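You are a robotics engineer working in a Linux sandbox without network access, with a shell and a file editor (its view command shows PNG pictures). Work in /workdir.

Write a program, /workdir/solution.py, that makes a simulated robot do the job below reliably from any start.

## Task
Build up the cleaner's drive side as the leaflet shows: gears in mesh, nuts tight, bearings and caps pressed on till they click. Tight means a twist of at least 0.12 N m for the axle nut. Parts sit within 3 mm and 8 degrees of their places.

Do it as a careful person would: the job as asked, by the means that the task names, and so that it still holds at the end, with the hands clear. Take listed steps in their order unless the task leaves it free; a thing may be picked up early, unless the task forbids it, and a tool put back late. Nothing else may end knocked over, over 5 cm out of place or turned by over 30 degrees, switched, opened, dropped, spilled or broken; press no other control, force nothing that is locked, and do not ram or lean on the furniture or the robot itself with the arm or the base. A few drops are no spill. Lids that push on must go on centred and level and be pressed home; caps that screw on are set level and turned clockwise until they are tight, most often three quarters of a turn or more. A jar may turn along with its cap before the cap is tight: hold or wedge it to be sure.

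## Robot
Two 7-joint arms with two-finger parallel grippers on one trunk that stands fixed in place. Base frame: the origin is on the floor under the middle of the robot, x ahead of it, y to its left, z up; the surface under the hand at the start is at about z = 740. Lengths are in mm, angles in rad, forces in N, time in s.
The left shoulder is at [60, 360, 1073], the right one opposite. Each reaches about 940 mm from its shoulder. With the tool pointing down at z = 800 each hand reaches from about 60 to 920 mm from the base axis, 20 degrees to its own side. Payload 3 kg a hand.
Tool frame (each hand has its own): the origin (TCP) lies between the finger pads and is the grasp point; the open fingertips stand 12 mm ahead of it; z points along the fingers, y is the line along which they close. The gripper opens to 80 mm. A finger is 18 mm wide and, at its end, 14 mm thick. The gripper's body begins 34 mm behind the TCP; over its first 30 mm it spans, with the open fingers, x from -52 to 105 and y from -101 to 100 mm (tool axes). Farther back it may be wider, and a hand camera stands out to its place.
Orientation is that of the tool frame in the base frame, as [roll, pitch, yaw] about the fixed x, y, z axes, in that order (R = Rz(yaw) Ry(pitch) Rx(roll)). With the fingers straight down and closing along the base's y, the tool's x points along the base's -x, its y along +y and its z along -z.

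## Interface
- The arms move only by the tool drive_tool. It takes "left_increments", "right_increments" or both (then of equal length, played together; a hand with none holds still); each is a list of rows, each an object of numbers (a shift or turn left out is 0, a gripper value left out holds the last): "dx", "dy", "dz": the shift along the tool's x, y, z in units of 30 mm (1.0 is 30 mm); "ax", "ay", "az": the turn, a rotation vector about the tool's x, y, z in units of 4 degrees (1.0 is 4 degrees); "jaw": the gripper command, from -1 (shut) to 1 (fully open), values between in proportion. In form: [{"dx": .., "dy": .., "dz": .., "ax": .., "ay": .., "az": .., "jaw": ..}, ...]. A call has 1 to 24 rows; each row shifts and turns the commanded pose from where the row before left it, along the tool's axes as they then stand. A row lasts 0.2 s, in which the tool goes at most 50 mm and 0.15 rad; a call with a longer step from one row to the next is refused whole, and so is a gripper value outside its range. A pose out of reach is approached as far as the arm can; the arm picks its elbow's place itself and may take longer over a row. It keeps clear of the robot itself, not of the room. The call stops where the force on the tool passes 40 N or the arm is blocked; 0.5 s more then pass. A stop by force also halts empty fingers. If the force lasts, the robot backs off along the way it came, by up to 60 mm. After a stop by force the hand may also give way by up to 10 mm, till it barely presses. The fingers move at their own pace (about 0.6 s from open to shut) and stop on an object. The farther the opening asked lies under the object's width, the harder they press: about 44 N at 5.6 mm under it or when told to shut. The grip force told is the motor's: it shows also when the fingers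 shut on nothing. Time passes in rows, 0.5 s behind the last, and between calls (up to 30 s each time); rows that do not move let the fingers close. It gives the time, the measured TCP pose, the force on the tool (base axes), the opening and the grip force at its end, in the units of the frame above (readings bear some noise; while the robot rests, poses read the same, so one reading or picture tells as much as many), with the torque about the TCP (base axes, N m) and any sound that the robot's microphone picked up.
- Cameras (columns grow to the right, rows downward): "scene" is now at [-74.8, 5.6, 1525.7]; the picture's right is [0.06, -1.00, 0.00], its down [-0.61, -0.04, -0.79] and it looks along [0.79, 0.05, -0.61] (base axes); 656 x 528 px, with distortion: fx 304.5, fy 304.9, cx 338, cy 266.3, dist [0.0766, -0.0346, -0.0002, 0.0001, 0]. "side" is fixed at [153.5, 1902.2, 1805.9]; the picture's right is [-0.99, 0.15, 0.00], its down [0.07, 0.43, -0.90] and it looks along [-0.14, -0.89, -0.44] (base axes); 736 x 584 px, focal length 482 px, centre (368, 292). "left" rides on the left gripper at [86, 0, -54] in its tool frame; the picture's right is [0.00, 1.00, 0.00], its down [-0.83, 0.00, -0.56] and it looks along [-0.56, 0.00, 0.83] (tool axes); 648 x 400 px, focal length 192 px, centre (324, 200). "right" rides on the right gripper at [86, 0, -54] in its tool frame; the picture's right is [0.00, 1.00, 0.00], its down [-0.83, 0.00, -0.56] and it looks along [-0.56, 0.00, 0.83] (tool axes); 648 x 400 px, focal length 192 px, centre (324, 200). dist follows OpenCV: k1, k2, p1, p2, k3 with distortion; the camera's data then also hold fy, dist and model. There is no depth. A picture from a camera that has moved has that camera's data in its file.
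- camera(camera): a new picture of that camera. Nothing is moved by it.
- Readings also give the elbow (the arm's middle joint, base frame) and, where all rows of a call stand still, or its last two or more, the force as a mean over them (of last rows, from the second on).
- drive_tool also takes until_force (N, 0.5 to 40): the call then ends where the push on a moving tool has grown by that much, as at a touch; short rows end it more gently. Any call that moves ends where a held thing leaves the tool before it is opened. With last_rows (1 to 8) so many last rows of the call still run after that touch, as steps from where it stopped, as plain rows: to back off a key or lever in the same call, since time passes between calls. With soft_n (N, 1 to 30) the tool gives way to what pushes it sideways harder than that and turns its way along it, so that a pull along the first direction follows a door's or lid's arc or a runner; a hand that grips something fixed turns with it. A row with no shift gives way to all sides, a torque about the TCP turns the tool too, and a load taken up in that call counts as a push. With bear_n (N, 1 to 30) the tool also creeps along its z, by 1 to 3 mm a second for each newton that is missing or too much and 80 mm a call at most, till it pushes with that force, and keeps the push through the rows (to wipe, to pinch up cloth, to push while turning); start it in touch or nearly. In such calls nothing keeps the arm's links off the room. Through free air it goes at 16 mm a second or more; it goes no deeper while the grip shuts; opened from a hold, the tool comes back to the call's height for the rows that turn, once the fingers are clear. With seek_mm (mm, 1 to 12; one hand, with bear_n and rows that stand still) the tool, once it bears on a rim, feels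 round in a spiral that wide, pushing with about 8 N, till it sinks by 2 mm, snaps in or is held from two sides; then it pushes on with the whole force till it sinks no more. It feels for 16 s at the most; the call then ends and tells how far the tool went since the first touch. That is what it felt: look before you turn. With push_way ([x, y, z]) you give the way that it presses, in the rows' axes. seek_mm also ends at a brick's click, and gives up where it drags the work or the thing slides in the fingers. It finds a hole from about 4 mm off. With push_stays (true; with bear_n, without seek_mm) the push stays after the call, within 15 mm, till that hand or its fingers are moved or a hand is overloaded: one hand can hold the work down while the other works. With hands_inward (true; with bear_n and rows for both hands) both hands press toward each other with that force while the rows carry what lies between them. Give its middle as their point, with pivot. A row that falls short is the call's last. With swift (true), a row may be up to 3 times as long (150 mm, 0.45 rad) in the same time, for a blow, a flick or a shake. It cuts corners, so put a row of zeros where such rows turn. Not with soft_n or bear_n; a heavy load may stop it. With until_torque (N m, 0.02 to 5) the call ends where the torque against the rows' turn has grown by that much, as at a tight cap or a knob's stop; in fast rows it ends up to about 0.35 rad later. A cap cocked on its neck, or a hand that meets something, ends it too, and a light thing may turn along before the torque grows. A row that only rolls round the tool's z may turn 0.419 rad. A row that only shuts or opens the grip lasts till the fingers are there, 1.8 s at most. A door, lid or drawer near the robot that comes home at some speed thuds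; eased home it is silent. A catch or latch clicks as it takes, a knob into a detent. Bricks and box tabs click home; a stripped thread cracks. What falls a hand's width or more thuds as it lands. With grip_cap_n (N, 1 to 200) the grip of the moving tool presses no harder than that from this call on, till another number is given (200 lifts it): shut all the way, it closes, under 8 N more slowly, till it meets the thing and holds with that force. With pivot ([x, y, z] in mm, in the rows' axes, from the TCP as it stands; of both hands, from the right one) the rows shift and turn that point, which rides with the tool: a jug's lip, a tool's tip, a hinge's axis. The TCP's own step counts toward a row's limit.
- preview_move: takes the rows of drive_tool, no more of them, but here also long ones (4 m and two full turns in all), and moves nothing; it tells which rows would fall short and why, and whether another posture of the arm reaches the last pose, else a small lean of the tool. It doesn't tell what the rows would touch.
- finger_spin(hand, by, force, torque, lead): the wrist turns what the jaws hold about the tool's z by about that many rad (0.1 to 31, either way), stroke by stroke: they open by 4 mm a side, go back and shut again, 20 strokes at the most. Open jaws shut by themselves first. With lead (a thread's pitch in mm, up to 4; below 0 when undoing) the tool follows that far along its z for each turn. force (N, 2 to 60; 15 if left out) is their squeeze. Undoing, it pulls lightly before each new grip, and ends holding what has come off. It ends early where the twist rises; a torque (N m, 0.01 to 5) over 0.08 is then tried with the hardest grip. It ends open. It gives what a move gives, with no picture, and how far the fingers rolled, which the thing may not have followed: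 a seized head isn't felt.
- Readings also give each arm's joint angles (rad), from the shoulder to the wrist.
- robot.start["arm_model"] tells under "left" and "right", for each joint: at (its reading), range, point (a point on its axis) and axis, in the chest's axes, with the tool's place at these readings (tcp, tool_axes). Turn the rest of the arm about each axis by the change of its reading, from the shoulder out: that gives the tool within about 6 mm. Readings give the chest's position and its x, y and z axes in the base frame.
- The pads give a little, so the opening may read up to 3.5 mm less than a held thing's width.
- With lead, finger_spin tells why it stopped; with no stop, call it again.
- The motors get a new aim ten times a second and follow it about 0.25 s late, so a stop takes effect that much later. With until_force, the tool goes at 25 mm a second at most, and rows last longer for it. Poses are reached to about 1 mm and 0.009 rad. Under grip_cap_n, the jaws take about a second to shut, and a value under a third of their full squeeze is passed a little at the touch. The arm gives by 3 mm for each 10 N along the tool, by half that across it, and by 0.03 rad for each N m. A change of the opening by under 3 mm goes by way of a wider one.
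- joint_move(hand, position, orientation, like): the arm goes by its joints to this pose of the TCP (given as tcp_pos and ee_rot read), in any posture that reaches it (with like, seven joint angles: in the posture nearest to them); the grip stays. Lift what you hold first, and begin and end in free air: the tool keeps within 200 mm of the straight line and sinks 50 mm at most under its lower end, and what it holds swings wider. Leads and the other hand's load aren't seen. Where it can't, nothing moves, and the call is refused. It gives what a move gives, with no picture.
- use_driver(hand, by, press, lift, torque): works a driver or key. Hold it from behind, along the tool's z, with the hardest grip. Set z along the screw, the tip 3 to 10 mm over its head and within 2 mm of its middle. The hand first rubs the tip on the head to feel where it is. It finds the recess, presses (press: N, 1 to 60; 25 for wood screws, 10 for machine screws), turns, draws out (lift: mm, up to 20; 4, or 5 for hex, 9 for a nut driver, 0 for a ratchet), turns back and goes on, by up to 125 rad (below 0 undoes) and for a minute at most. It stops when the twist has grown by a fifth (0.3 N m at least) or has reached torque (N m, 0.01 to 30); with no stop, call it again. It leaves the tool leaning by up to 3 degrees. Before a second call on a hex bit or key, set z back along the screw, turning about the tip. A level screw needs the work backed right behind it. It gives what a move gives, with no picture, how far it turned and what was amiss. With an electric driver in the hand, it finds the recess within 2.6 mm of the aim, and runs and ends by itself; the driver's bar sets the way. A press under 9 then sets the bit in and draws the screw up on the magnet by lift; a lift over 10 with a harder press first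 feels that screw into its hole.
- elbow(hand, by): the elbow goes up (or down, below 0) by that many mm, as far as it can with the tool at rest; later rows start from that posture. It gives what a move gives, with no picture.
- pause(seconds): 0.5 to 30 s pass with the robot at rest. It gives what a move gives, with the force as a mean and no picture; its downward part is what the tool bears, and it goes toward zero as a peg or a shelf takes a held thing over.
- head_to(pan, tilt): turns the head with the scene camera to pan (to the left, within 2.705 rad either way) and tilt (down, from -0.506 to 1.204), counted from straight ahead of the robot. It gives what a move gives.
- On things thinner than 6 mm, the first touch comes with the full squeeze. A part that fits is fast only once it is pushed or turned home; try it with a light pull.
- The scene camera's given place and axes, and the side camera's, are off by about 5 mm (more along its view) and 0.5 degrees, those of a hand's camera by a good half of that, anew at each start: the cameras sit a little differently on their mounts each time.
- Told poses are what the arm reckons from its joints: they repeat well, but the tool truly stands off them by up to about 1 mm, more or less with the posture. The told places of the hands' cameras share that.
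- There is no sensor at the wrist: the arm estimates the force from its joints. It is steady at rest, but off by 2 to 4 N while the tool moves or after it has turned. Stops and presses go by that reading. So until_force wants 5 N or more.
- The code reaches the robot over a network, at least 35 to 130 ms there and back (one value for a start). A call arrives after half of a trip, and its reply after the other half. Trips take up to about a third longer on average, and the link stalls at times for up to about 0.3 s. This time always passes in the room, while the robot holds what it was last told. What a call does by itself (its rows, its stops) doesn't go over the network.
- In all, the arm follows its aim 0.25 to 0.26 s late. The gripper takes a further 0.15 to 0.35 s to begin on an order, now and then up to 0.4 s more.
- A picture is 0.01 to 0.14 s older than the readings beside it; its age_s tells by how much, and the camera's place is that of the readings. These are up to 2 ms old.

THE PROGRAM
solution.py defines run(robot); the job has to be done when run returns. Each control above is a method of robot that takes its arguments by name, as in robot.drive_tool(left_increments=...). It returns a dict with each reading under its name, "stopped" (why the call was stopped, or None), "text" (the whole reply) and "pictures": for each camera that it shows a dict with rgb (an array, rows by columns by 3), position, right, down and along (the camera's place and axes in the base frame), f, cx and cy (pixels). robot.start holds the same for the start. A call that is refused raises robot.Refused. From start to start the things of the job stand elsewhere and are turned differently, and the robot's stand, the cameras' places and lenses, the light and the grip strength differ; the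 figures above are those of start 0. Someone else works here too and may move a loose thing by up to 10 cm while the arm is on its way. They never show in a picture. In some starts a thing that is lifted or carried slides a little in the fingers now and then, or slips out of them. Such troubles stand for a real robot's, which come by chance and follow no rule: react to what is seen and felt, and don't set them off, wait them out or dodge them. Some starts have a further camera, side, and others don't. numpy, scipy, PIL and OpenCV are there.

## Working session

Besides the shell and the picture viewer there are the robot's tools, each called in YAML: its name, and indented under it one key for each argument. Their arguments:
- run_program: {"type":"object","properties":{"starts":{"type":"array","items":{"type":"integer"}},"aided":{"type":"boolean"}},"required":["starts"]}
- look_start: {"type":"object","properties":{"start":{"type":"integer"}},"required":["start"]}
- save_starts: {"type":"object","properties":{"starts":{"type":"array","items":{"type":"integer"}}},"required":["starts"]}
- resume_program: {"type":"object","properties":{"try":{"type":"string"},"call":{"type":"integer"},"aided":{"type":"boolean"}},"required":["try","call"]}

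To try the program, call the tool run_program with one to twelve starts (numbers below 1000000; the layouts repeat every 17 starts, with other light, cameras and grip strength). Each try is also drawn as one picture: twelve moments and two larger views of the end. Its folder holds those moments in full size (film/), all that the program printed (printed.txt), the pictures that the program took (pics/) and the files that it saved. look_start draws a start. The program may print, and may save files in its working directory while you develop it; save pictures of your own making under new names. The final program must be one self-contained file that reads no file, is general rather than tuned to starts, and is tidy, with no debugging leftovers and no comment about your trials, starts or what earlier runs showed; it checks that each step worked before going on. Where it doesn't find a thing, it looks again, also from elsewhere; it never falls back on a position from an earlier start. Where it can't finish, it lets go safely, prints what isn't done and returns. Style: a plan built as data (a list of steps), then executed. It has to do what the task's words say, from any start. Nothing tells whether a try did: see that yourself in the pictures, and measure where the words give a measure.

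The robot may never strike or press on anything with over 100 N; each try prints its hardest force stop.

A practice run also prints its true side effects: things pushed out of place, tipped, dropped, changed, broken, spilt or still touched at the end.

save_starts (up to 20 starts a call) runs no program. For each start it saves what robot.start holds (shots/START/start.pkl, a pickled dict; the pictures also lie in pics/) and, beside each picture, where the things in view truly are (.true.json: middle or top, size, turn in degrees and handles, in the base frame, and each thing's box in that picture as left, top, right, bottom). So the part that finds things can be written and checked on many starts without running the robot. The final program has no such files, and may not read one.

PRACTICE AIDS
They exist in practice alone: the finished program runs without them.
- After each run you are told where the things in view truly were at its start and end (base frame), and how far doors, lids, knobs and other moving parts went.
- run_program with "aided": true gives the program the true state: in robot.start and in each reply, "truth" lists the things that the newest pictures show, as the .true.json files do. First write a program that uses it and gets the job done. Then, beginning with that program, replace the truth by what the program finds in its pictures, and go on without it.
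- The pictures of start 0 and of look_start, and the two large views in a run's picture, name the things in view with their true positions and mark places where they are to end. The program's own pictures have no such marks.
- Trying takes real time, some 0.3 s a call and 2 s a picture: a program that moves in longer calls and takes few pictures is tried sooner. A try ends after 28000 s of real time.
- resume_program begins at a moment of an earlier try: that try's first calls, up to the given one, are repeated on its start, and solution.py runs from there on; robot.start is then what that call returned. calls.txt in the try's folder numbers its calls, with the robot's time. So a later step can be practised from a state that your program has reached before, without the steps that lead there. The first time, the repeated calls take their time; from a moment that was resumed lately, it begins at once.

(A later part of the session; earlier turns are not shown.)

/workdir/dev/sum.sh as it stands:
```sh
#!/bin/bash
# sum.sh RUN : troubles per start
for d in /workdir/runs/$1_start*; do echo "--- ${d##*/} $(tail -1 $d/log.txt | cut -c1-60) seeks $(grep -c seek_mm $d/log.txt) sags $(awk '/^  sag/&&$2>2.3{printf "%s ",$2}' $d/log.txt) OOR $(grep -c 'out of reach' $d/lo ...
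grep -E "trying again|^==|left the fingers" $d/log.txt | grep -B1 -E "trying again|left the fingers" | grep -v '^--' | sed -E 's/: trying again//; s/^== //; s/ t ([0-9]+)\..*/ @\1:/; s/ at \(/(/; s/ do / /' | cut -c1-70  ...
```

run_program:
  starts: [103,104,105,106,110,111,112,114,116,117]

```text
start 103: the program ran to its end; ended at 1452 s after 506 calls; force stops 0; side effects: none; picture: runs/020_start103/film.png
truly, at the start (base frame, mm): cleaner side frame middle [770.0, -35.0, 776.0], turned -90.0 degrees; white pinion middle [544.0, 99.0, 746.0], turned -141.0 degrees; large idler gear middle [895.0, -90.0, 746.0], turned -98.0 degrees; small idler gear middle [659.0, 142.0, 746.0], turned -67.0 degrees; axle spacer middle [669.0, -5.0, 744.0], turned 2.0 degrees; drive wheel middle [943.0, 253.0, 761.0], turned -23.0 degrees; bumper roller middle [888.0, 108.0, 749.0], turned 74.0 degrees; axle spacer middle [626.0, -353.0, 744.0], turned -36.0 degrees; drive wheel middle [782.0, -341.0, 761.0], turned 171.0 degrees; bumper roller middle [775.0, -435.0, 749.0], turned -96.0 degrees; gear cover middle [603.0, -83.0, 751.0], turned -82.0 degrees; sealed bearing middle [736.0, 221.0, 744.0], turned 130.0 degrees; axle nut middle [669.0, 46.0, 747.0], turned -166.0 degrees; sealed bearing middle [663.0, -156.0, 744.0], turned -77.0 degrees; axle nut middle [676.0, -286.0, 747.0], turned -46.0 degrees; push cap middle [598.0, -307.0, 746.0], turned -100.0 degrees
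truly, at the end (base frame, mm): cleaner side frame middle [745.0, -118.0, 776.0], turned -89.0 degrees; large idler gear middle [745.0, -82.0, 765.0], turned -83.0 degrees; small idler gear middle [746.0, -158.0, 765.0], turned -98.0 degrees; drive wheel middle [743.0, -27.0, 780.0], turned -24.0 degrees; bumper roller middle [742.0, 45.0, 763.0], turned -76.0 degrees; drive wheel middle [747.0, -209.0, 780.0], turned 178.0 degrees; bumper roller middle [748.0, -281.0, 763.0], turned -8.0 degrees; gear cover middle [746.0, -123.0, 787.0], turned -89.0 degrees; sealed bearing middle [743.0, -27.0, 800.0], turned -159.0 degrees; axle nut middle [743.0, -27.0, 812.0], turned 79.0 degrees; sealed bearing middle [747.0, -209.0, 800.0], turned -77.0 degrees; axle nut middle [747.0, -209.0, 812.0], turned 99.0 degrees; push cap middle [703.0, -124.0, 791.0], turned -97.0 degrees; push cap middle [787.0, -122.0, 791.0], turned -30.0 degrees; push cap middle [748.0, -281.0, 779.0], turned 39.0 degrees; push cap middle [742.0, 45.0, 779.0], turned -54.0 degrees
The drive side is built up.

start 104: the program ran to its end; ended at 1600 s after 589 calls; force stops 0; side effects: none; picture: runs/020_start104/film.png
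truly, at the start (base frame, mm): cleaner side frame middle [783.0, -32.0, 776.0], turned -92.0 degrees; white pinion middle [700.0, 221.0, 746.0], turned 93.0 degrees; large idler gear middle [615.0, -269.0, 746.0], turned 47.0 degrees; small idler gear middle [894.0, 84.0, 746.0], turned 85.0 degrees; axle spacer middle [713.0, 292.0, 744.0], turned 16.0 degrees; drive wheel middle [927.0, 300.0, 761.0], turned -131.0 degrees; bumper roller middle [618.0, 364.0, 749.0], turned -52.0 degrees; axle spacer middle [798.0, -276.0, 744.0], turned -139.0 degrees; drive wheel middle [634.0, -386.0, 761.0], turned 16.0 degrees; bumper roller middle [620.0, -147.0, 749.0], turned 121.0 degrees; gear cover middle [593.0, 11.0, 751.0], turned -33.0 degrees; sealed bearing middle [666.0, 110.0, 744.0], turned -79.0 degrees; axle nut middle [669.0, 167.0, 747.0], turned -149.0 degrees; sealed bearing middle [726.0, -282.0, 744.0], turned -118.0 degrees; axle nut middle [809.0, -451.0, 747.0], turned -31.0 degrees; push cap middle [682.0, -198.0, 746.0], turned -29.0 degrees
truly, at the end (base frame, mm): cleaner side frame middle [731.0, -70.0, 776.0], turned -95.0 degrees; large idler gear middle [734.0, -34.0, 765.0], turned 57.0 degrees; small idler gear middle [728.0, -110.0, 765.0], turned 75.0 degrees; drive wheel middle [738.0, 21.0, 780.0], turned -137.0 degrees; bumper roller middle [744.0, 92.0, 763.0], turned -146.0 degrees; drive wheel middle [724.0, -160.0, 780.0], turned 23.0 degrees; bumper roller middle [717.0, -232.0, 763.0], turned -133.0 degrees; gear cover middle [730.0, -75.0, 787.0], turned -95.0 degrees; sealed bearing middle [738.0, 21.0, 800.0], turned -144.0 degrees; axle nut middle [724.0, -160.0, 812.0], turned -5.0 degrees; sealed bearing middle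 [724.0, -160.0, 800.0], turned -121.0 degrees; axle nut middle [738.0, 21.0, 812.0], turned 98.0 degrees; push cap middle [772.0, -78.0, 791.0], turned 138.0 degrees; push cap middle [689.0, -71.0, 791.0], turned -102.0 degrees; push cap middle [718.0, -232.0, 779.0], turned -142.0 degrees; push cap middle [744.0, 93.0, 780.0], turned -175.0 degrees
The drive side is built up.

start 105: the program ran to its end; ended at 1533 s after 574 calls; force stops 0; side effects: none; picture: runs/020_start105/film.png
truly, at the start (base frame, mm): cleaner side frame middle [760.0, -103.0, 776.0], turned -92.0 degrees; white pinion middle [603.0, -27.0, 746.0], turned -80.0 degrees; large idler gear middle [614.0, -219.0, 746.0], turned -21.0 degrees; small idler gear middle [597.0, 61.0, 746.0], turned -34.0 degrees; axle spacer middle [824.0, 366.0, 744.0], turned -46.0 degrees; drive wheel middle [695.0, 186.0, 761.0], turned 167.0 degrees; bumper roller middle [656.0, 284.0, 749.0], turned -151.0 degrees; axle spacer middle [893.0, -191.0, 744.0], turned -121.0 degrees; drive wheel middle [824.0, -381.0, 761.0], turned -119.0 degrees; bumper roller middle [567.0, -515.0, 749.0], turned 37.0 degrees; gear cover middle [625.0, -131.0, 751.0], turned -88.0 degrees; sealed bearing middle [884.0, -122.0, 744.0], turned 168.0 degrees; axle nut middle [883.0, 254.0, 747.0], turned -167.0 degrees; sealed bearing middle [722.0, -471.0, 744.0], turned 85.0 degrees; axle nut middle [680.0, -385.0, 747.0], turned 132.0 degrees; push cap middle [648.0, -339.0, 746.0], turned -29.0 degrees
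truly, at the end (base frame, mm): cleaner side frame middle [749.0, -119.0, 776.0], turned -90.0 degrees; white pinion middle [749.0, -124.0, 765.0], turned -151.0 degrees; large idler gear middle [749.0, -84.0, 765.0], turned -11.0 degrees; small idler gear middle [749.0, -159.0, 765.0], turned 12.0 degrees; drive wheel middle [750.0, -28.0, 780.0], turned 106.0 degrees; bumper roller middle [750.0, 44.0, 763.0], turned 119.0 degrees; drive wheel middle [748.0, -210.0, 780.0], turned -122.0 degrees; bumper roller middle [748.0, -282.0, 763.0], turned 37.0 degrees; gear cover middle [750.0, -124.0, 787.0], turned -90.0 degrees; sealed bearing middle [750.0, -28.0, 800.0], turned 164.0 degrees; axle nut middle [750.0, -28.0, 812.0], turned -55.0 degrees; sealed bearing middle [748.0, -210.0, 800.0], turned 83.0 degrees; axle nut middle [748.0, -210.0, 812.0], turned -81.0 degrees; push cap middle [791.0, -124.0, 791.0], turned 148.0 degrees; push cap middle [707.0, -124.0, 791.0], turned -100.0 degrees; push cap middle [748.0, -282.0, 779.0], turned -115.0 degrees
truly, parts that move: white spares box right lid wing turns from 90 (shut) to 0 (open) degrees: 0 at the start, 0 to 0 on the way, 0 at the end
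The drive side is built up.

start 106: the program did not end by itself; ended at 47 s after 22 calls; force stops 0; side effects: none; picture: runs/020_start106/film.png
truly, at the start (base frame, mm): cleaner side frame middle [841.0, -68.0, 776.0], turned -93.0 degrees; white pinion middle [649.0, -138.0, 746.0], turned 40.0 degrees; large idler gear middle [606.0, -270.0, 746.0], turned -42.0 degrees; small idler gear middle [642.0, 95.0, 746.0], turned 123.0 degrees; axle spacer middle [725.0, 387.0, 744.0], turned 122.0 degrees; drive wheel middle [788.0, 213.0, 761.0], turned 72.0 degrees; bumper roller middle [600.0, 164.0, 749.0], turned -83.0 degrees; axle spacer middle [540.0, -122.0, 744.0], turned 51.0 degrees; drive wheel middle [780.0, -325.0, 761.0], turned -95.0 degrees; bumper roller middle [686.0, -339.0, 749.0], turned -10.0 degrees; gear cover middle [623.0, -20.0, 751.0], turned -98.0 degrees; sealed bearing middle [820.0, 328.0, 744.0], turned -3.0 degrees; axle nut middle [652.0, 356.0, 747.0], turned -122.0 degrees; sealed bearing middle [664.0, -421.0, 744.0], turned -160.0 degrees; axle nut middle [887.0, -447.0, 747.0], turned -29.0 degrees; push cap middle [748.0, -431.0, 746.0], turned -91.0 degrees
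truly, at the end (base frame, mm): cleaner side frame middle [841.0, -68.0, 776.0], turned -93.0 degrees; white pinion middle [649.0, -138.0, 746.0], turned 40.0 degrees; large idler gear middle [606.0, -270.0, 746.0], turned -42.0 degrees; small idler gear middle [642.0, 95.0, 746.0], turned 123.0 degrees; axle spacer middle [725.0, 387.0, 744.0], turned 122.0 degrees; drive wheel middle [788.0, 213.0, 761.0], turned 72.0 degrees; bumper roller middle [600.0, 164.0, 749.0], turned -83.0 degrees; axle spacer middle [540.0, -122.0, 744.0], turned 51.0 degrees; drive wheel middle [780.0, -325.0, 761.0], turned -95.0 degrees; bumper roller middle [686.0, -339.0, 749.0], turned -10.0 degrees; gear cover middle [623.0, -20.0, 751.0], turned -98.0 degrees; sealed bearing middle [820.0, 328.0, 744.0], turned -3.0 degrees; axle nut middle [652.0, 356.0, 747.0], turned -122.0 degrees; sealed bearing middle [664.0, -421.0, 744.0], turned -160.0 degrees; axle nut middle [887.0, -447.0, 747.0], turned -29.0 degrees; push cap middle [748.0, -431.0, 746.0], turned -91.0 degrees

start 110: the program did not end by itself; ended at 512 s after 195 calls; force stops 0; side effects: none; picture: runs/020_start110/film.png
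truly, at the start (base frame, mm): cleaner side frame middle [774.0, 55.0, 776.0], turned -89.0 degrees; white pinion middle [659.0, 80.0, 746.0], turned 131.0 degrees; large idler gear middle [654.0, 163.0, 746.0], turned 173.0 degrees; small idler gear middle [767.0, 296.0, 746.0], turned -105.0 degrees; axle spacer middle [597.0, 26.0, 744.0], turned -44.0 degrees; drive wheel middle [912.0, 428.0, 761.0], turned -148.0 degrees; bumper roller middle [644.0, 302.0, 749.0], turned 167.0 degrees; axle spacer middle [693.0, -278.0, 744.0], turned 158.0 degrees; drive wheel middle [810.0, -230.0, 761.0], turned -90.0 degrees; bumper roller middle [854.0, -324.0, 749.0], turned 11.0 degrees; gear cover middle [895.0, -84.0, 751.0], turned -180.0 degrees; sealed bearing middle [643.0, 234.0, 744.0], turned 37.0 degrees; axle nut middle [628.0, 376.0, 747.0], turned 117.0 degrees; sealed bearing middle [698.0, -340.0, 744.0], turned -119.0 degrees; axle nut middle [634.0, -219.0, 747.0], turned 119.0 degrees; push cap middle [688.0, -227.0, 746.0], turned -174.0 degrees
truly, at the end (base frame, mm): cleaner side frame middle [723.0, 74.0, 776.0], turned -89.0 degrees; white pinion middle [619.0, 80.0, 746.0], turned 131.0 degrees; large idler gear middle [709.0, 360.0, 746.0], turned 173.0 degrees; small idler gear middle [767.0, 296.0, 746.0], turned -105.0 degrees; axle spacer middle [597.0, 26.0, 744.0], turned -44.0 degrees; drive wheel middle [810.0, 430.0, 761.0], turned -148.0 degrees; bumper roller middle [644.0, 302.0, 749.0], turned 167.0 degrees; axle spacer middle [693.0, -278.0, 744.0], turned 158.0 degrees; drive wheel middle [810.0, -230.0, 761.0], turned -90.0 degrees; bumper roller middle [780.0, -333.0, 749.0], turned 53.0 degrees; gear cover middle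 [895.0, -84.0, 751.0], turned -180.0 degrees; sealed bearing middle [643.0, 234.0, 744.0], turned 37.0 degrees; axle nut middle [628.0, 376.0, 747.0], turned 117.0 degrees; sealed bearing middle [698.0, -340.0, 744.0], turned -119.0 degrees; axle nut middle [634.0, -219.0, 747.0], turned 119.0 degrees; push cap middle [688.0, -227.0, 746.0], turned -174.0 degrees

start 111: the program ran to its end; ended at 1442 s after 511 calls; force stops 1, the hardest at 40 N; side effects: none; picture: runs/020_start111/film.png
truly, at the start (base frame, mm): cleaner side frame middle [799.0, 14.0, 776.0], turned -94.0 degrees; white pinion middle [663.0, 258.0, 746.0], turned 65.0 degrees; large idler gear middle [622.0, -225.0, 746.0], turned 5.0 degrees; small idler gear middle [582.0, 451.0, 746.0], turned -7.0 degrees; axle spacer middle [631.0, 143.0, 744.0], turned 2.0 degrees; drive wheel middle [807.0, 341.0, 761.0], turned -169.0 degrees; bumper roller middle [633.0, 315.0, 749.0], turned -96.0 degrees; axle spacer middle [720.0, -419.0, 744.0], turned -159.0 degrees; drive wheel middle [877.0, -278.0, 761.0], turned -59.0 degrees; bumper roller middle [630.0, -83.0, 749.0], turned -32.0 degrees; gear cover middle [650.0, 26.0, 751.0], turned 138.0 degrees; sealed bearing middle [698.0, 197.0, 744.0], turned -173.0 degrees; axle nut middle [648.0, 494.0, 747.0], turned 28.0 degrees; sealed bearing middle [653.0, -405.0, 744.0], turned 46.0 degrees; axle nut middle [780.0, -240.0, 747.0], turned 132.0 degrees; push cap middle [586.0, -337.0, 746.0], turned 148.0 degrees
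truly, at the end (base frame, mm): cleaner side frame middle [720.0, -43.0, 776.0], turned -94.0 degrees; white pinion middle [719.0, -48.0, 765.0], turned 22.0 degrees; large idler gear middle [722.0, -8.0, 765.0], turned 28.0 degrees; small idler gear middle [717.0, -84.0, 765.0], turned 126.0 degrees; drive wheel middle [726.0, 47.0, 780.0], turned -171.0 degrees; bumper roller middle [731.0, 120.0, 763.0], turned 169.0 degrees; drive wheel middle [714.0, -134.0, 780.0], turned -53.0 degrees; bumper roller middle [708.0, -206.0, 763.0], turned 54.0 degrees; gear cover middle [720.0, -49.0, 787.0], turned 86.0 degrees; sealed bearing middle [726.0, 47.0, 800.0], turned -137.0 degrees; axle nut middle [726.0, 47.0, 812.0], turned -172.0 degrees; sealed bearing middle [714.0, -134.0, 800.0], turned 42.0 degrees; axle nut middle [714.0, -134.0, 812.0], turned -88.0 degrees; push cap middle [709.0, -206.0, 780.0], turned -147.0 degrees; push cap middle [731.0, 119.0, 780.0], turned -152.0 degrees; push cap middle [761.0, -51.0, 791.0], turned 121.0 degrees
The drive side is built up.

start 112: the program ran to its end; ended at 1390 s after 482 calls; force stops 1, the hardest at 40 N; side effects: none; picture: runs/020_start112/film.png
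truly, at the start (base frame, mm): cleaner side frame middle [773.0, 57.0, 776.0], turned -91.0 degrees; white pinion middle [618.0, 305.0, 746.0], turned 51.0 degrees; large idler gear middle [646.0, -74.0, 746.0], turned -108.0 degrees; small idler gear middle [594.0, 440.0, 746.0], turned 180.0 degrees; axle spacer middle [811.0, 275.0, 744.0], turned 162.0 degrees; drive wheel middle [801.0, 352.0, 761.0], turned -96.0 degrees; bumper roller middle [706.0, 378.0, 749.0], turned 85.0 degrees; axle spacer middle [671.0, 152.0, 744.0], turned -104.0 degrees; drive wheel middle [716.0, -221.0, 761.0], turned 35.0 degrees; bumper roller middle [583.0, -204.0, 749.0], turned 75.0 degrees; gear cover middle [605.0, 25.0, 751.0], turned -99.0 degrees; sealed bearing middle [895.0, 161.0, 744.0], turned -166.0 degrees; axle nut middle [892.0, 339.0, 747.0], turned 36.0 degrees; sealed bearing middle [563.0, -291.0, 744.0], turned -100.0 degrees; axle nut middle [623.0, -324.0, 747.0], turned 126.0 degrees; push cap middle [812.0, -283.0, 746.0], turned 54.0 degrees
truly, at the end (base frame, mm): cleaner side frame middle [727.0, 75.0, 776.0], turned -80.0 degrees; large idler gear middle [722.0, 109.0, 765.0], turned -71.0 degrees; small idler gear middle [734.0, 35.0, 765.0], turned -134.0 degrees; drive wheel middle [712.0, 164.0, 780.0], turned -97.0 degrees; bumper roller middle [700.0, 235.0, 763.0], turned 4.0 degrees; drive wheel middle [743.0, -15.0, 780.0], turned -23.0 degrees; bumper roller middle [754.0, -86.0, 763.0], turned 175.0 degrees; gear cover middle [729.0, 70.0, 787.0], turned -81.0 degrees; sealed bearing middle [712.0, 164.0, 800.0], turned -129.0 degrees; axle nut middle [712.0, 164.0, 812.0], turned 143.0 degrees; sealed bearing middle [743.0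, -15.0, 800.0], turned -164.0 degrees; axle nut middle [743.0, -15.0, 812.0], turned -151.0 degrees; push cap middle [755.0, -86.0, 779.0], turned 54.0 degrees; push cap middle [700.0, 236.0, 779.0], turned 163.0 degrees; push cap middle [687.0, 63.0, 791.0], turned -4.0 degrees; push cap middle [770.0, 77.0, 791.0], turned 16.0 degrees
The drive side is built up.

start 114: the simulator could not run this start; take another

start 116: the program ran to its end; ended at 1559 s after 569 calls; force stops 1, the hardest at 40 N; side effects: none; picture: runs/020_start116/film.png
truly, at the start (base frame, mm): cleaner side frame middle [764.0, -41.0, 776.0], turned -90.0 degrees; white pinion middle [863.0, -30.0, 746.0], turned 162.0 degrees; large idler gear middle [640.0, 25.0, 746.0], turned -112.0 degrees; small idler gear middle [610.0, 266.0, 746.0], turned 165.0 degrees; axle spacer middle [700.0, 315.0, 744.0], turned -59.0 degrees; drive wheel middle [794.0, 212.0, 761.0], turned 168.0 degrees; bumper roller middle [692.0, 216.0, 749.0], turned 98.0 degrees; axle spacer middle [716.0, -417.0, 744.0], turned 117.0 degrees; drive wheel middle [760.0, -312.0, 761.0], turned 95.0 degrees; bumper roller middle [633.0, -429.0, 749.0], turned -89.0 degrees; gear cover middle [606.0, -218.0, 751.0], turned 93.0 degrees; sealed bearing middle [893.0, 127.0, 744.0], turned -147.0 degrees; axle nut middle [629.0, 150.0, 747.0], turned -70.0 degrees; sealed bearing middle [886.0, -217.0, 744.0], turned 161.0 degrees; axle nut middle [883.0, -152.0, 747.0], turned -151.0 degrees; push cap middle [684.0, -284.0, 746.0], turned 105.0 degrees
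truly, at the end (base frame, mm): cleaner side frame middle [723.0, -58.0, 776.0], turned -89.0 degrees; large idler gear middle [723.0, -23.0, 765.0], turned -117.0 degrees; small idler gear middle [723.0, -98.0, 765.0], turned -99.0 degrees; drive wheel middle [722.0, 33.0, 780.0], turned -180.0 degrees; bumper roller middle [721.0, 105.0, 763.0], turned 8.0 degrees; drive wheel middle [724.0, -149.0, 780.0], turned 91.0 degrees; bumper roller middle [724.0, -221.0, 763.0], turned 2.0 degrees; gear cover middle [723.0, -63.0, 787.0], turned 91.0 degrees; sealed bearing middle [722.0, 33.0, 800.0], turned -115.0 degrees; axle nut middle [722.0, 33.0, 812.0], turned 97.0 degrees; sealed bearing middle [724.0, -149.0, 800.0], turned 163.0 degrees; axle nut middle [724.0, -149.0, 812.0], turned -8.0 degrees; push cap middle [725.0, -221.0, 779.0], turned 154.0 degrees; push cap middle [721.0, 105.0, 779.0], turned 20.0 degrees; push cap middle [765.0, -62.0, 791.0], turned 26.0 degrees; push cap middle [681.0, -63.0, 791.0], turned 138.0 degrees
truly, parts that move: white spares box right lid wing turns from 90 (shut) to 0 (open) degrees: 0 at the start, 0 to 0 on the way, 0 at the end
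The drive side is built up.

start 117: the program ran to its end; ended at 1478 s after 531 calls; force stops 0; side effects: none; picture: runs/020_start117/film.png
truly, at the start (base frame, mm): cleaner side frame middle [795.0, -82.0, 776.0], turned -90.0 degrees; white pinion middle [545.0, -65.0, 746.0], turned 33.0 degrees; large idler gear middle [635.0, -206.0, 746.0], turned -112.0 degrees; small idler gear middle [557.0, -172.0, 746.0], turned -172.0 degrees; axle spacer middle [680.0, 176.0, 744.0], turned -32.0 degrees; drive wheel middle [944.0, 253.0, 761.0], turned 66.0 degrees; bumper roller middle [783.0, 262.0, 749.0], turned 33.0 degrees; axle spacer middle [901.0, -121.0, 744.0], turned 132.0 degrees; drive wheel middle [872.0, -370.0, 761.0], turned -61.0 degrees; bumper roller middle [691.0, -348.0, 749.0], turned 100.0 degrees; gear cover middle [642.0, -68.0, 751.0], turned -103.0 degrees; sealed bearing middle [786.0, 420.0, 744.0], turned -37.0 degrees; axle nut middle [740.0, 187.0, 747.0], turned -4.0 degrees; sealed bearing middle [595.0, -479.0, 744.0], turned 66.0 degrees; axle nut middle [713.0, -469.0, 747.0], turned 41.0 degrees; push cap middle [540.0, -405.0, 746.0], turned 71.0 degrees
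truly, at the end (base frame, mm): cleaner side frame middle [739.0, -105.0, 776.0], turned -91.0 degrees; large idler gear middle [740.0, -70.0, 765.0], turned -63.0 degrees; small idler gear middle [739.0, -146.0, 765.0], turned -145.0 degrees; drive wheel middle [741.0, -14.0, 780.0], turned 75.0 degrees; bumper roller middle [741.0, 57.0, 763.0], turned -77.0 degrees; drive wheel middle [739.0, -196.0, 780.0], turned -64.0 degrees; bumper roller middle [737.0, -268.0, 763.0], turned 180.0 degrees; gear cover middle [740.0, -110.0, 787.0], turned -90.0 degrees; sealed bearing middle [741.0, -14.0, 800.0], turned 53.0 degrees; axle nut middle [741.0, -14.0, 812.0], turned -150.0 degrees; sealed bearing middle [739.0, -196.0, 800.0], turned 67.0 degrees; axle nut middle [738.0, -196.0, 812.0], turned -177.0 degrees; push cap middle [781.0, -111.0, 791.0], turned -122.0 degrees; push cap middle [741.0, 58.0, 779.0], turned -31.0 degrees; push cap middle [737.0, -268.0, 779.0], turned 156.0 degrees; push cap middle [697.0, -110.0, 791.0], turned 155.0 degrees
The drive side is built up.
```

```bash
cd /workdir; dev/sum.sh 020; for s in 106 110; do echo "--- $s"; cat runs/020_start$s/printed.txt | tail -5 | cut -c1-200; tail -4 runs/020_start$s/log.txt | sed -E 's/ +/ /g' | cut -c1-200; tail -2 runs/020_start$s/calls.txt; done; ls -la --time-style=full-iso runs/020_*/calls.txt | cut -c30-; free -m; dmesg 2>/dev/null | tail -3
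```

```text
--- 020_start103 The drive side is built up. seeks 7 sags  OOR 0 stops 0
--- 020_start104 The drive side is built up. seeks 6 sags  OOR 0 stops 0
11 bearing(90.9, 0) @634: the right hand was held up on its way 12 bearing(90.9, 0) @688: the right hand was held up on its way 13 bearing(90.9, 0) @707: the right hand was held up on its way 
--- 020_start105 The drive side is built up. seeks 8 sags 3.0 9.75  OOR 0 stops 0
4 spacer(90.9, 0) @294: the fingers did not get hold of the spacer 5 spacer(90.9, 0) @319: the spacer is not where it was 14 bearing(-90.9, 0) @693: the right hand was held up on its way 15 bearing(-90.9, 0) @740: the right hand was held up on its way 16 bearing(-90.9, 0) @752: the right hand was held up on its way 
--- 020_start106   frame sought [842. -68.] 87.0 0.88967615 seeks 0 sags  OOR 0 stops 0
--- 020_start110   pic 47 survey_views<recover seeks 0 sags  OOR 0 stops 0
3 fetch_far_parts @270: there is no room to put the cover down 4 fetch_far_parts @327: there is no room to put the cover down 5 fetch_far_parts @327: there is no room to put the cover down 6 fetch_far_parts @382: there is no room to put the cover down 7 fetch_far_parts @444: there is no room to put the cover down 
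--- 020_start111 The drive side is built up. seeks 4 sags  OOR 0 stops 1
6 pinion(5, 0) @360: the pinion does not go onto its place 
--- 020_start112 The drive side is built up. seeks 7 sags 4.0 9.75  OOR 0 stops 1
--- 020_start114   pic 148 survey_views<take_for seeks 1 sags  OOR 0 stops 0
5 spacer(-90.9, 0) @261: the spacer is not on its pin 6 spacer(-90.9, 0) @358: no spacer is to be seen 7 spacer(-90.9, 0) @423: no spacer is to be seen 8 spacer(-90.9, 0) @583: no spacer is to be seen 9 spacer(-90.9, 0) @708: no spacer is to be seen 10 spacer(-90.9, 0) @832: no spacer is to be seen 11 spacer(-90.9, 0) @956: no spacer is to be seen 12 spacer(-90.9, 0) @1081: no spacer is to be seen 
--- 020_start116 The drive side is built up. seeks 8 sags 9.75  OOR 0 stops 1
8 large gear(-35.45, 0) @639: the large gear does not go onto its place 
--- 020_start117 The drive side is built up. seeks 3 sags  OOR 0 stops 0
11 bearing(90.9, 0) @650: the right hand was held up on its way 12 bearing(90.9, 0) @702: the right hand was held up on its way 19 cover(5, 0) @1253: the fingers did not get hold of the cover 20 cover(5, 0) @1273: the cover is not where it was 
--- 106
 pic 6 survey_views<get_bearings
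 r 46.7 [ 560. -120.4 190.4] [205.6 -24.1] q [ 0.5 0.1 -0. 2.5 0. 0.1 -3.2] f [4.4, 1.4, -1.8] w 80.0 
 pic 7 survey_views<get_bearings
 frame sought [842. -68.] 87.0 0.88967615
21 46.7 s drive_tool
22 46.8 s camera
--- 110
 r 507.9 [739.7 -49.9 190.85] [204.5 -24.1] q [ 0.5 0.6 -0.1 1.7 0.1 0.4 -3.2] f [-1.6, 2.4, -2.3] w 79.9 
 pic 46 survey_views<recover
 r 511.8 [529.8 -50.4 188.85] [213.4 -24.1] q [ 0.6 0.2 -0. 2.4 0. 0.1 -3.2] f [-0.1, -0.8, -1.8] w 79.9 
 pic 47 survey_views<recover
194 511.8 s drive_tool
195 512.0 s camera
2 1970-01-01 00:00:00.000000000 +0000 runs/020_start103/calls.txt
9 1970-01-01 00:00:00.000000000 +0000 runs/020_start104/calls.txt
4 1970-01-01 00:00:00.000000000 +0000 runs/020_start105/calls.txt
9 1970-01-01 00:00:00.000000000 +0000 runs/020_start106/calls.txt
9 1970-01-01 00:00:00.000000000 +0000 runs/020_start110/calls.txt
3 1970-01-01 00:00:00.000000000 +0000 runs/020_start111/calls.txt
7 1970-01-01 00:00:00.000000000 +0000 runs/020_start112/calls.txt
2 1970-01-01 00:00:00.000000000 +0000 runs/020_start116/calls.txt
6 1970-01-01 00:00:00.000000000 +0000 runs/020_start117/calls.txt
               total        used        free      shared  buff/cache   available
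Mem:            3984         294        3776          13          76        3690
Swap:              0           0           0
```

```bash
cd /workdir && ls && wc -l src/*.py && cat build.py
```

```text
all_truth.txt
build.py
dev
pics
runs
shots
solution.py
src
src_old
start0
   82 src/a_head.py
  138 src/b_things.py
  378 src/c_vision.py
  245 src/d_hand.py
  116 src/e_place.py
  393 src/f_handling.py
  298 src/g_build.py
 1650 total
import glob,sys,re
mode=sys.argv[1] if len(sys.argv)>1 else 'dev'
s=''.join(open(f).read() for f in sorted(glob.glob('/workdir/src/*.py')))
if mode=='final':
    s=''.join(l for l in s.splitlines(True) if not l.rstrip().endswith('#D')).rstrip()+'\n'
else:
    s+='\n'+open('/workdir/dev/shim.py').read()
    for f in sys.argv[2:]: s+='\n'+open(f).read()
open('/workdir/solution.py','w').write(s); compile(s,'s','exec'); print(mode,len(s.splitlines()),'lines')
```

```bash
cd /workdir && cat src/a_head.py src/b_things.py
```

```text
"""Builds up the drive side of the cleaner as its leaflet shows.

Lengths are in mm and angles in rad.  Heights of parts and pins count from the table.
A hand's pose is (x, y, z, yaw, pitch): at yaw 0 and pitch 0 the fingers point down and the
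camera is on the robot's side; a positive pitch leans the fingers away from the camera.
"""
import contextlib
import copy
import itertools
import math
import re
from dataclasses import dataclass, field

import cv2
import numpy as np
from scipy.ndimage import gaussian_filter1d, maximum_filter
from scipy.spatial import ConvexHull
from scipy.spatial.distance import cdist
from scipy.spatial.transform import Rotation


def turn_z(angle):
    c, s = math.cos(angle), math.sin(angle)
    return np.array([[c, -s, 0], [s, c, 0], [0, 0, 1]])


def turn_y(angle):
    c, s = math.cos(angle), math.sin(angle)
    return np.array([[c, 0, s], [0, 1, 0], [-s, 0, c]])


def tool_axes(pose):
    return turn_z(pose[3]) @ turn_y(math.pi - pose[4])


def wrap(angle, period=2 * math.pi):
    return (angle + period / 2) % period - period / 2


def unit(angle):
    return np.stack([np.cos(angle), np.sin(angle)], -1)


def length(vector):
    return np.linalg.norm(vector, axis=-1)


def rigid(position=(0, 0, 0), axes=np.eye(3)):
    matrix = np.eye(4)
    matrix[:3, :3], matrix[:3, 3] = axes, position
    return matrix


def nudge(values):
    """The rigid motion given by a shift and a rotation vector."""
    return rigid(values[:3], Rotation.from_rotvec(values[3:6]).as_matrix())


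def standing(xy, z, yaw):
    return rigid((*xy, z), turn_z(yaw))


def yaw_of(placement):
    return math.atan2(placement[1, 0], placement[0, 0])


def apply(matrix, points):
    return points @ matrix[:3, :3].T + matrix[:3, 3]


def at_height(xy, z):
    return np.concatenate([xy, np.broadcast_to(z, np.shape(xy)[:-1])[..., None]], -1)


def grid(*spans):
    return np.stack(np.meshgrid(*spans, indexing='ij'), -1).astype(float)


def ramp(value, low, high):
    return np.clip((value - low) / (high - low), 0, 1)


# ------------------------------------------------------------------ the things of the job

@dataclass(frozen=True)
class Kind:
    count: int
    radius: float
    height: float
    grip_width: float
    grip_low: float         # height of the fingertips over its foot when it is gripped
    face: float             # height of the face by which it is recognised
    teeth: int = 0
    zones: tuple = ()       # (inner radius, outer radius, look or number of teeth) on that face
    rings: tuple = ()       # (radius, height) of its sharp circular edges
    bulk: tuple = ()        # (x, y, top, radius) of cylinders that hold it, if one will not do
    fold: int = 0           # how many turns fit its place; 0 if any does

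    @property
    def core(self):
        """The radius within which no other part can stand."""
        return self.radius - 3 if self.zones else 24

    @property
    def cylinders(self):
        return np.array(self.bulk or [(0, 0, self.height, self.radius)], float)

    @property
    def hull(self):
        """Points round the feet and the tops of its cylinders."""
        return np.vstack([at_height((x, y) + radius * unit(np.linspace(0, 2 * math.pi, 8 + round(radius))), z)
                          for x, y, top, radius in self.cylinders for z in (0, top)])


KINDS = {
    'spacer': Kind(2, 9, 8, 17.5, 1.5, 8,
                   zones=((5, 6.3, 'round'), (8.2, 9.5, 'round'), (6.3, 8.3, 'brass'), (11, 15, 'wood')),
                   rings=((8.7, 8), (5.9, 8))),
    'pinion': Kind(1, 17.5, 12, 33, 2, 12, 12,
                   zones=((3.5, 5.5, 'round'), (6.5, 11, 'white'), (13, 16, 12), (20, 24, 'wood')),
                   rings=((11.8, 12), (4.8, 12)), fold=6),
    'small gear': Kind(1, 22.5, 12, 43.5, 2, 12, 16,
                       zones=((3.5, 5.5, 'round'), (6, 10, 'green'), (12, 16, 'green'), (25, 29, 'wood')),
                       rings=((16.7, 12), (12.8, 12), (5.4, 12)), fold=16),
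    'large gear': Kind(1, 27.5, 12, 53.5, 2, 12, 20,
                       zones=((3.5, 5.5, 'round'), (6, 14, 'brass'), (16, 21, 'brass'), (30, 34, 'wood')),
                       rings=((21.7, 12), (17.8, 12), (5.4, 12)), fold=20),
    'wheel': Kind(2, 46, 43, 38, 35, 33, 24,
                  zones=((20, 45, 'grey'), (39.5, 40.5, 'round'), (45, 46.5, 'round'), (49, 56, 'wood')),
                  rings=((45.7, 33), (40, 33), (18.7, 43), (13.6, 43)),
                  bulk=((0, 0, 33, 46), (0, 0, 43, 19)), fold=24),
    'bearing': Kind(2, 13, 8, 25.5, 2, 8,
                    zones=((6, 12, 'grey'), (7.5, 10.5, 'round'), (12.2, 13.5, 'round'), (15, 19, 'wood')),
                    rings=((12.8, 8), (10.6, 8), (7.1, 8), (5.5, 8))),
    'nut': Kind(2, 14, 15, 26.5, 3, 15,
                zones=((3.8, 6.2, 'round'), (7.5, 12, 'grey'), (8.5, 10.5, 'plain'), (12.8, 14, 'round'),
                       (16, 20, 'wood')),
                rings=((13.3, 15), (5.7, 15), (4.2, 15))),
    'roller': Kind(2, 16.5, 18, 32, 5, 18,
                   zones=((3.8, 5.2, 'round'), (8, 15, 'white'), (9, 13, 'plain'), (15.2, 16.5, 'round'),
                          (19, 24, 'wood')),
                   rings=((15.8, 18), (4.4, 18))),
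    'cover': Kind(1, 54, 22, 9, 10, 8, fold=2,
                  bulk=(*((x, y, 8, 15) for x in (-20, 0, 20) for y in (-15, 15)), (42, 0, 8, 12), (-42, 0, 8, 12),
                        *((x, 0, 22, 7) for x in (-12, 0, 12)))),
    'cap': Kind(4, 8.5, 12, 15.5, 2.5, 12, zones=((0, 7, 'red'), (7.4, 8.6, 'round'), (11, 16, 'wood')),
                rings=((8, 12),)),
}

# The frame's own axes: u along it, toward the small gear, and v across it.
FRAME_OUTLINE = np.array([(180.6, -29.7), (180.6, 29.7), (125.2, 57.5), (-125.2, 57.5),
                          (-180.6, 29.7), (-180.6, -29.7), (-125.2, -57.5), (125.2, -57.5)])
PLATE_FOOT, PLATE_TOP = 4, 11
RIB_TOP, RIB_INSET, RIB_INSIDE = 15, 2.3, 48
AXLES = (90.9, 0), (-90.9, 0)
SMALL_PIN, SHAFT, LARGE_PIN = (40.45, 0), (5, 0), (-35.45, 0)
ROLLER_PINS = (163, 0), (-163, 0)
POSTS = (5, 42), (5, -42)
# What stands on the plate, as cylinders: (place, radius, foot, top).
STUDS = [(place, *step) for places, steps in (
    (AXLES, ((4.9, 11, 64), (3.8, 64, 72))),
    ((SMALL_PIN, LARGE_PIN), ((9, 11, 19), (3.9, 19, 33.5))),
    ((SHAFT,), ((11, 11, 19), (3.7, 19, 33.5))),
    (ROLLER_PINS, ((4, 13, 32), (3, 32, 39))),
    (POSTS, ((7.2, 11, 36), (4, 36, 44.5), (3, 44.5, 51))),
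) for place in places for step in steps]
POST_RADIUS, PIN_RADIUS, BOSS_TOP = 7.2, 3.9, 19

COVER_OUTLINE = np.array([(32, -26.7), (32, 26.7), (-32, 26.7), (-32, -26.7)])
COVER_EAR, COVER_EAR_RADIUS, COVER_HOLE_RADIUS = 42, 11.5, 4.5
COVER_HANDLE = np.array([(16.5, -4.5), (16.5, 4.5), (-16.5, 4.5), (-16.5, -4.5)])


def outside_by(outline, points):
    """How far the points lie outside a convex outline."""
    along = np.roll(outline, -1, 0) - outline
    normals = along[:, ::-1] * (1, -1) / length(along)[:, None]
    return (points @ normals.T - (outline * normals).sum(1)).max(-1)


def outside_frame(points):
    return outside_by(FRAME_OUTLINE, points)


def outside_cover(points):
    return np.minimum(outside_by(COVER_OUTLINE, points), length(abs(points) - (COVER_EAR, 0)) - COVER_EAR_RADIUS)



# ------------------------------------------------------------------ the plan

@dataclass(frozen=True)
class Step:
    name: str
    place: tuple            # in the frame's axes
    entry: float            # height of the part's foot where it meets its pin,
    let_go: float           # where the fingers leave it
    seat: float             # and where it is home
    turn: float = 0.0       # of a tooth, or of the cover's ears, from the frame's long axis
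    finish: str = ''

    def __str__(self):
        return f'{self.name} at {self.place}'


PLAN = [
    *(Step('spacer', axle, 72, 30, 11) for axle in AXLES),
    Step('pinion', SHAFT, 34, 19, 19),
    Step('small gear', SMALL_PIN, 34, 19, 19, turn=math.pi / 16),
    Step('large gear', LARGE_PIN, 34, 19, 19, turn=math.pi / 20),
    *(Step('wheel', axle, 72, 18.5, 18.5) for axle in AXLES),
    *(Step('bearing', axle, 72, 61.5, 56, finish='press') for axle in AXLES),
    *(Step('nut', axle, 72, 70, 64, finish='tighten') for axle in AXLES),
    *(Step('roller', pin, 39, 13, 13) for pin in ROLLER_PINS),
    Step('cover', SHAFT, 51, 36, 36, turn=math.pi / 2),
    *(Step('cap', pin, 39, 35, 32, finish='press') for pin in ROLLER_PINS),
    *(Step('cap', post, 51, 47, 44.5, finish='press') for post in POSTS),
]
```

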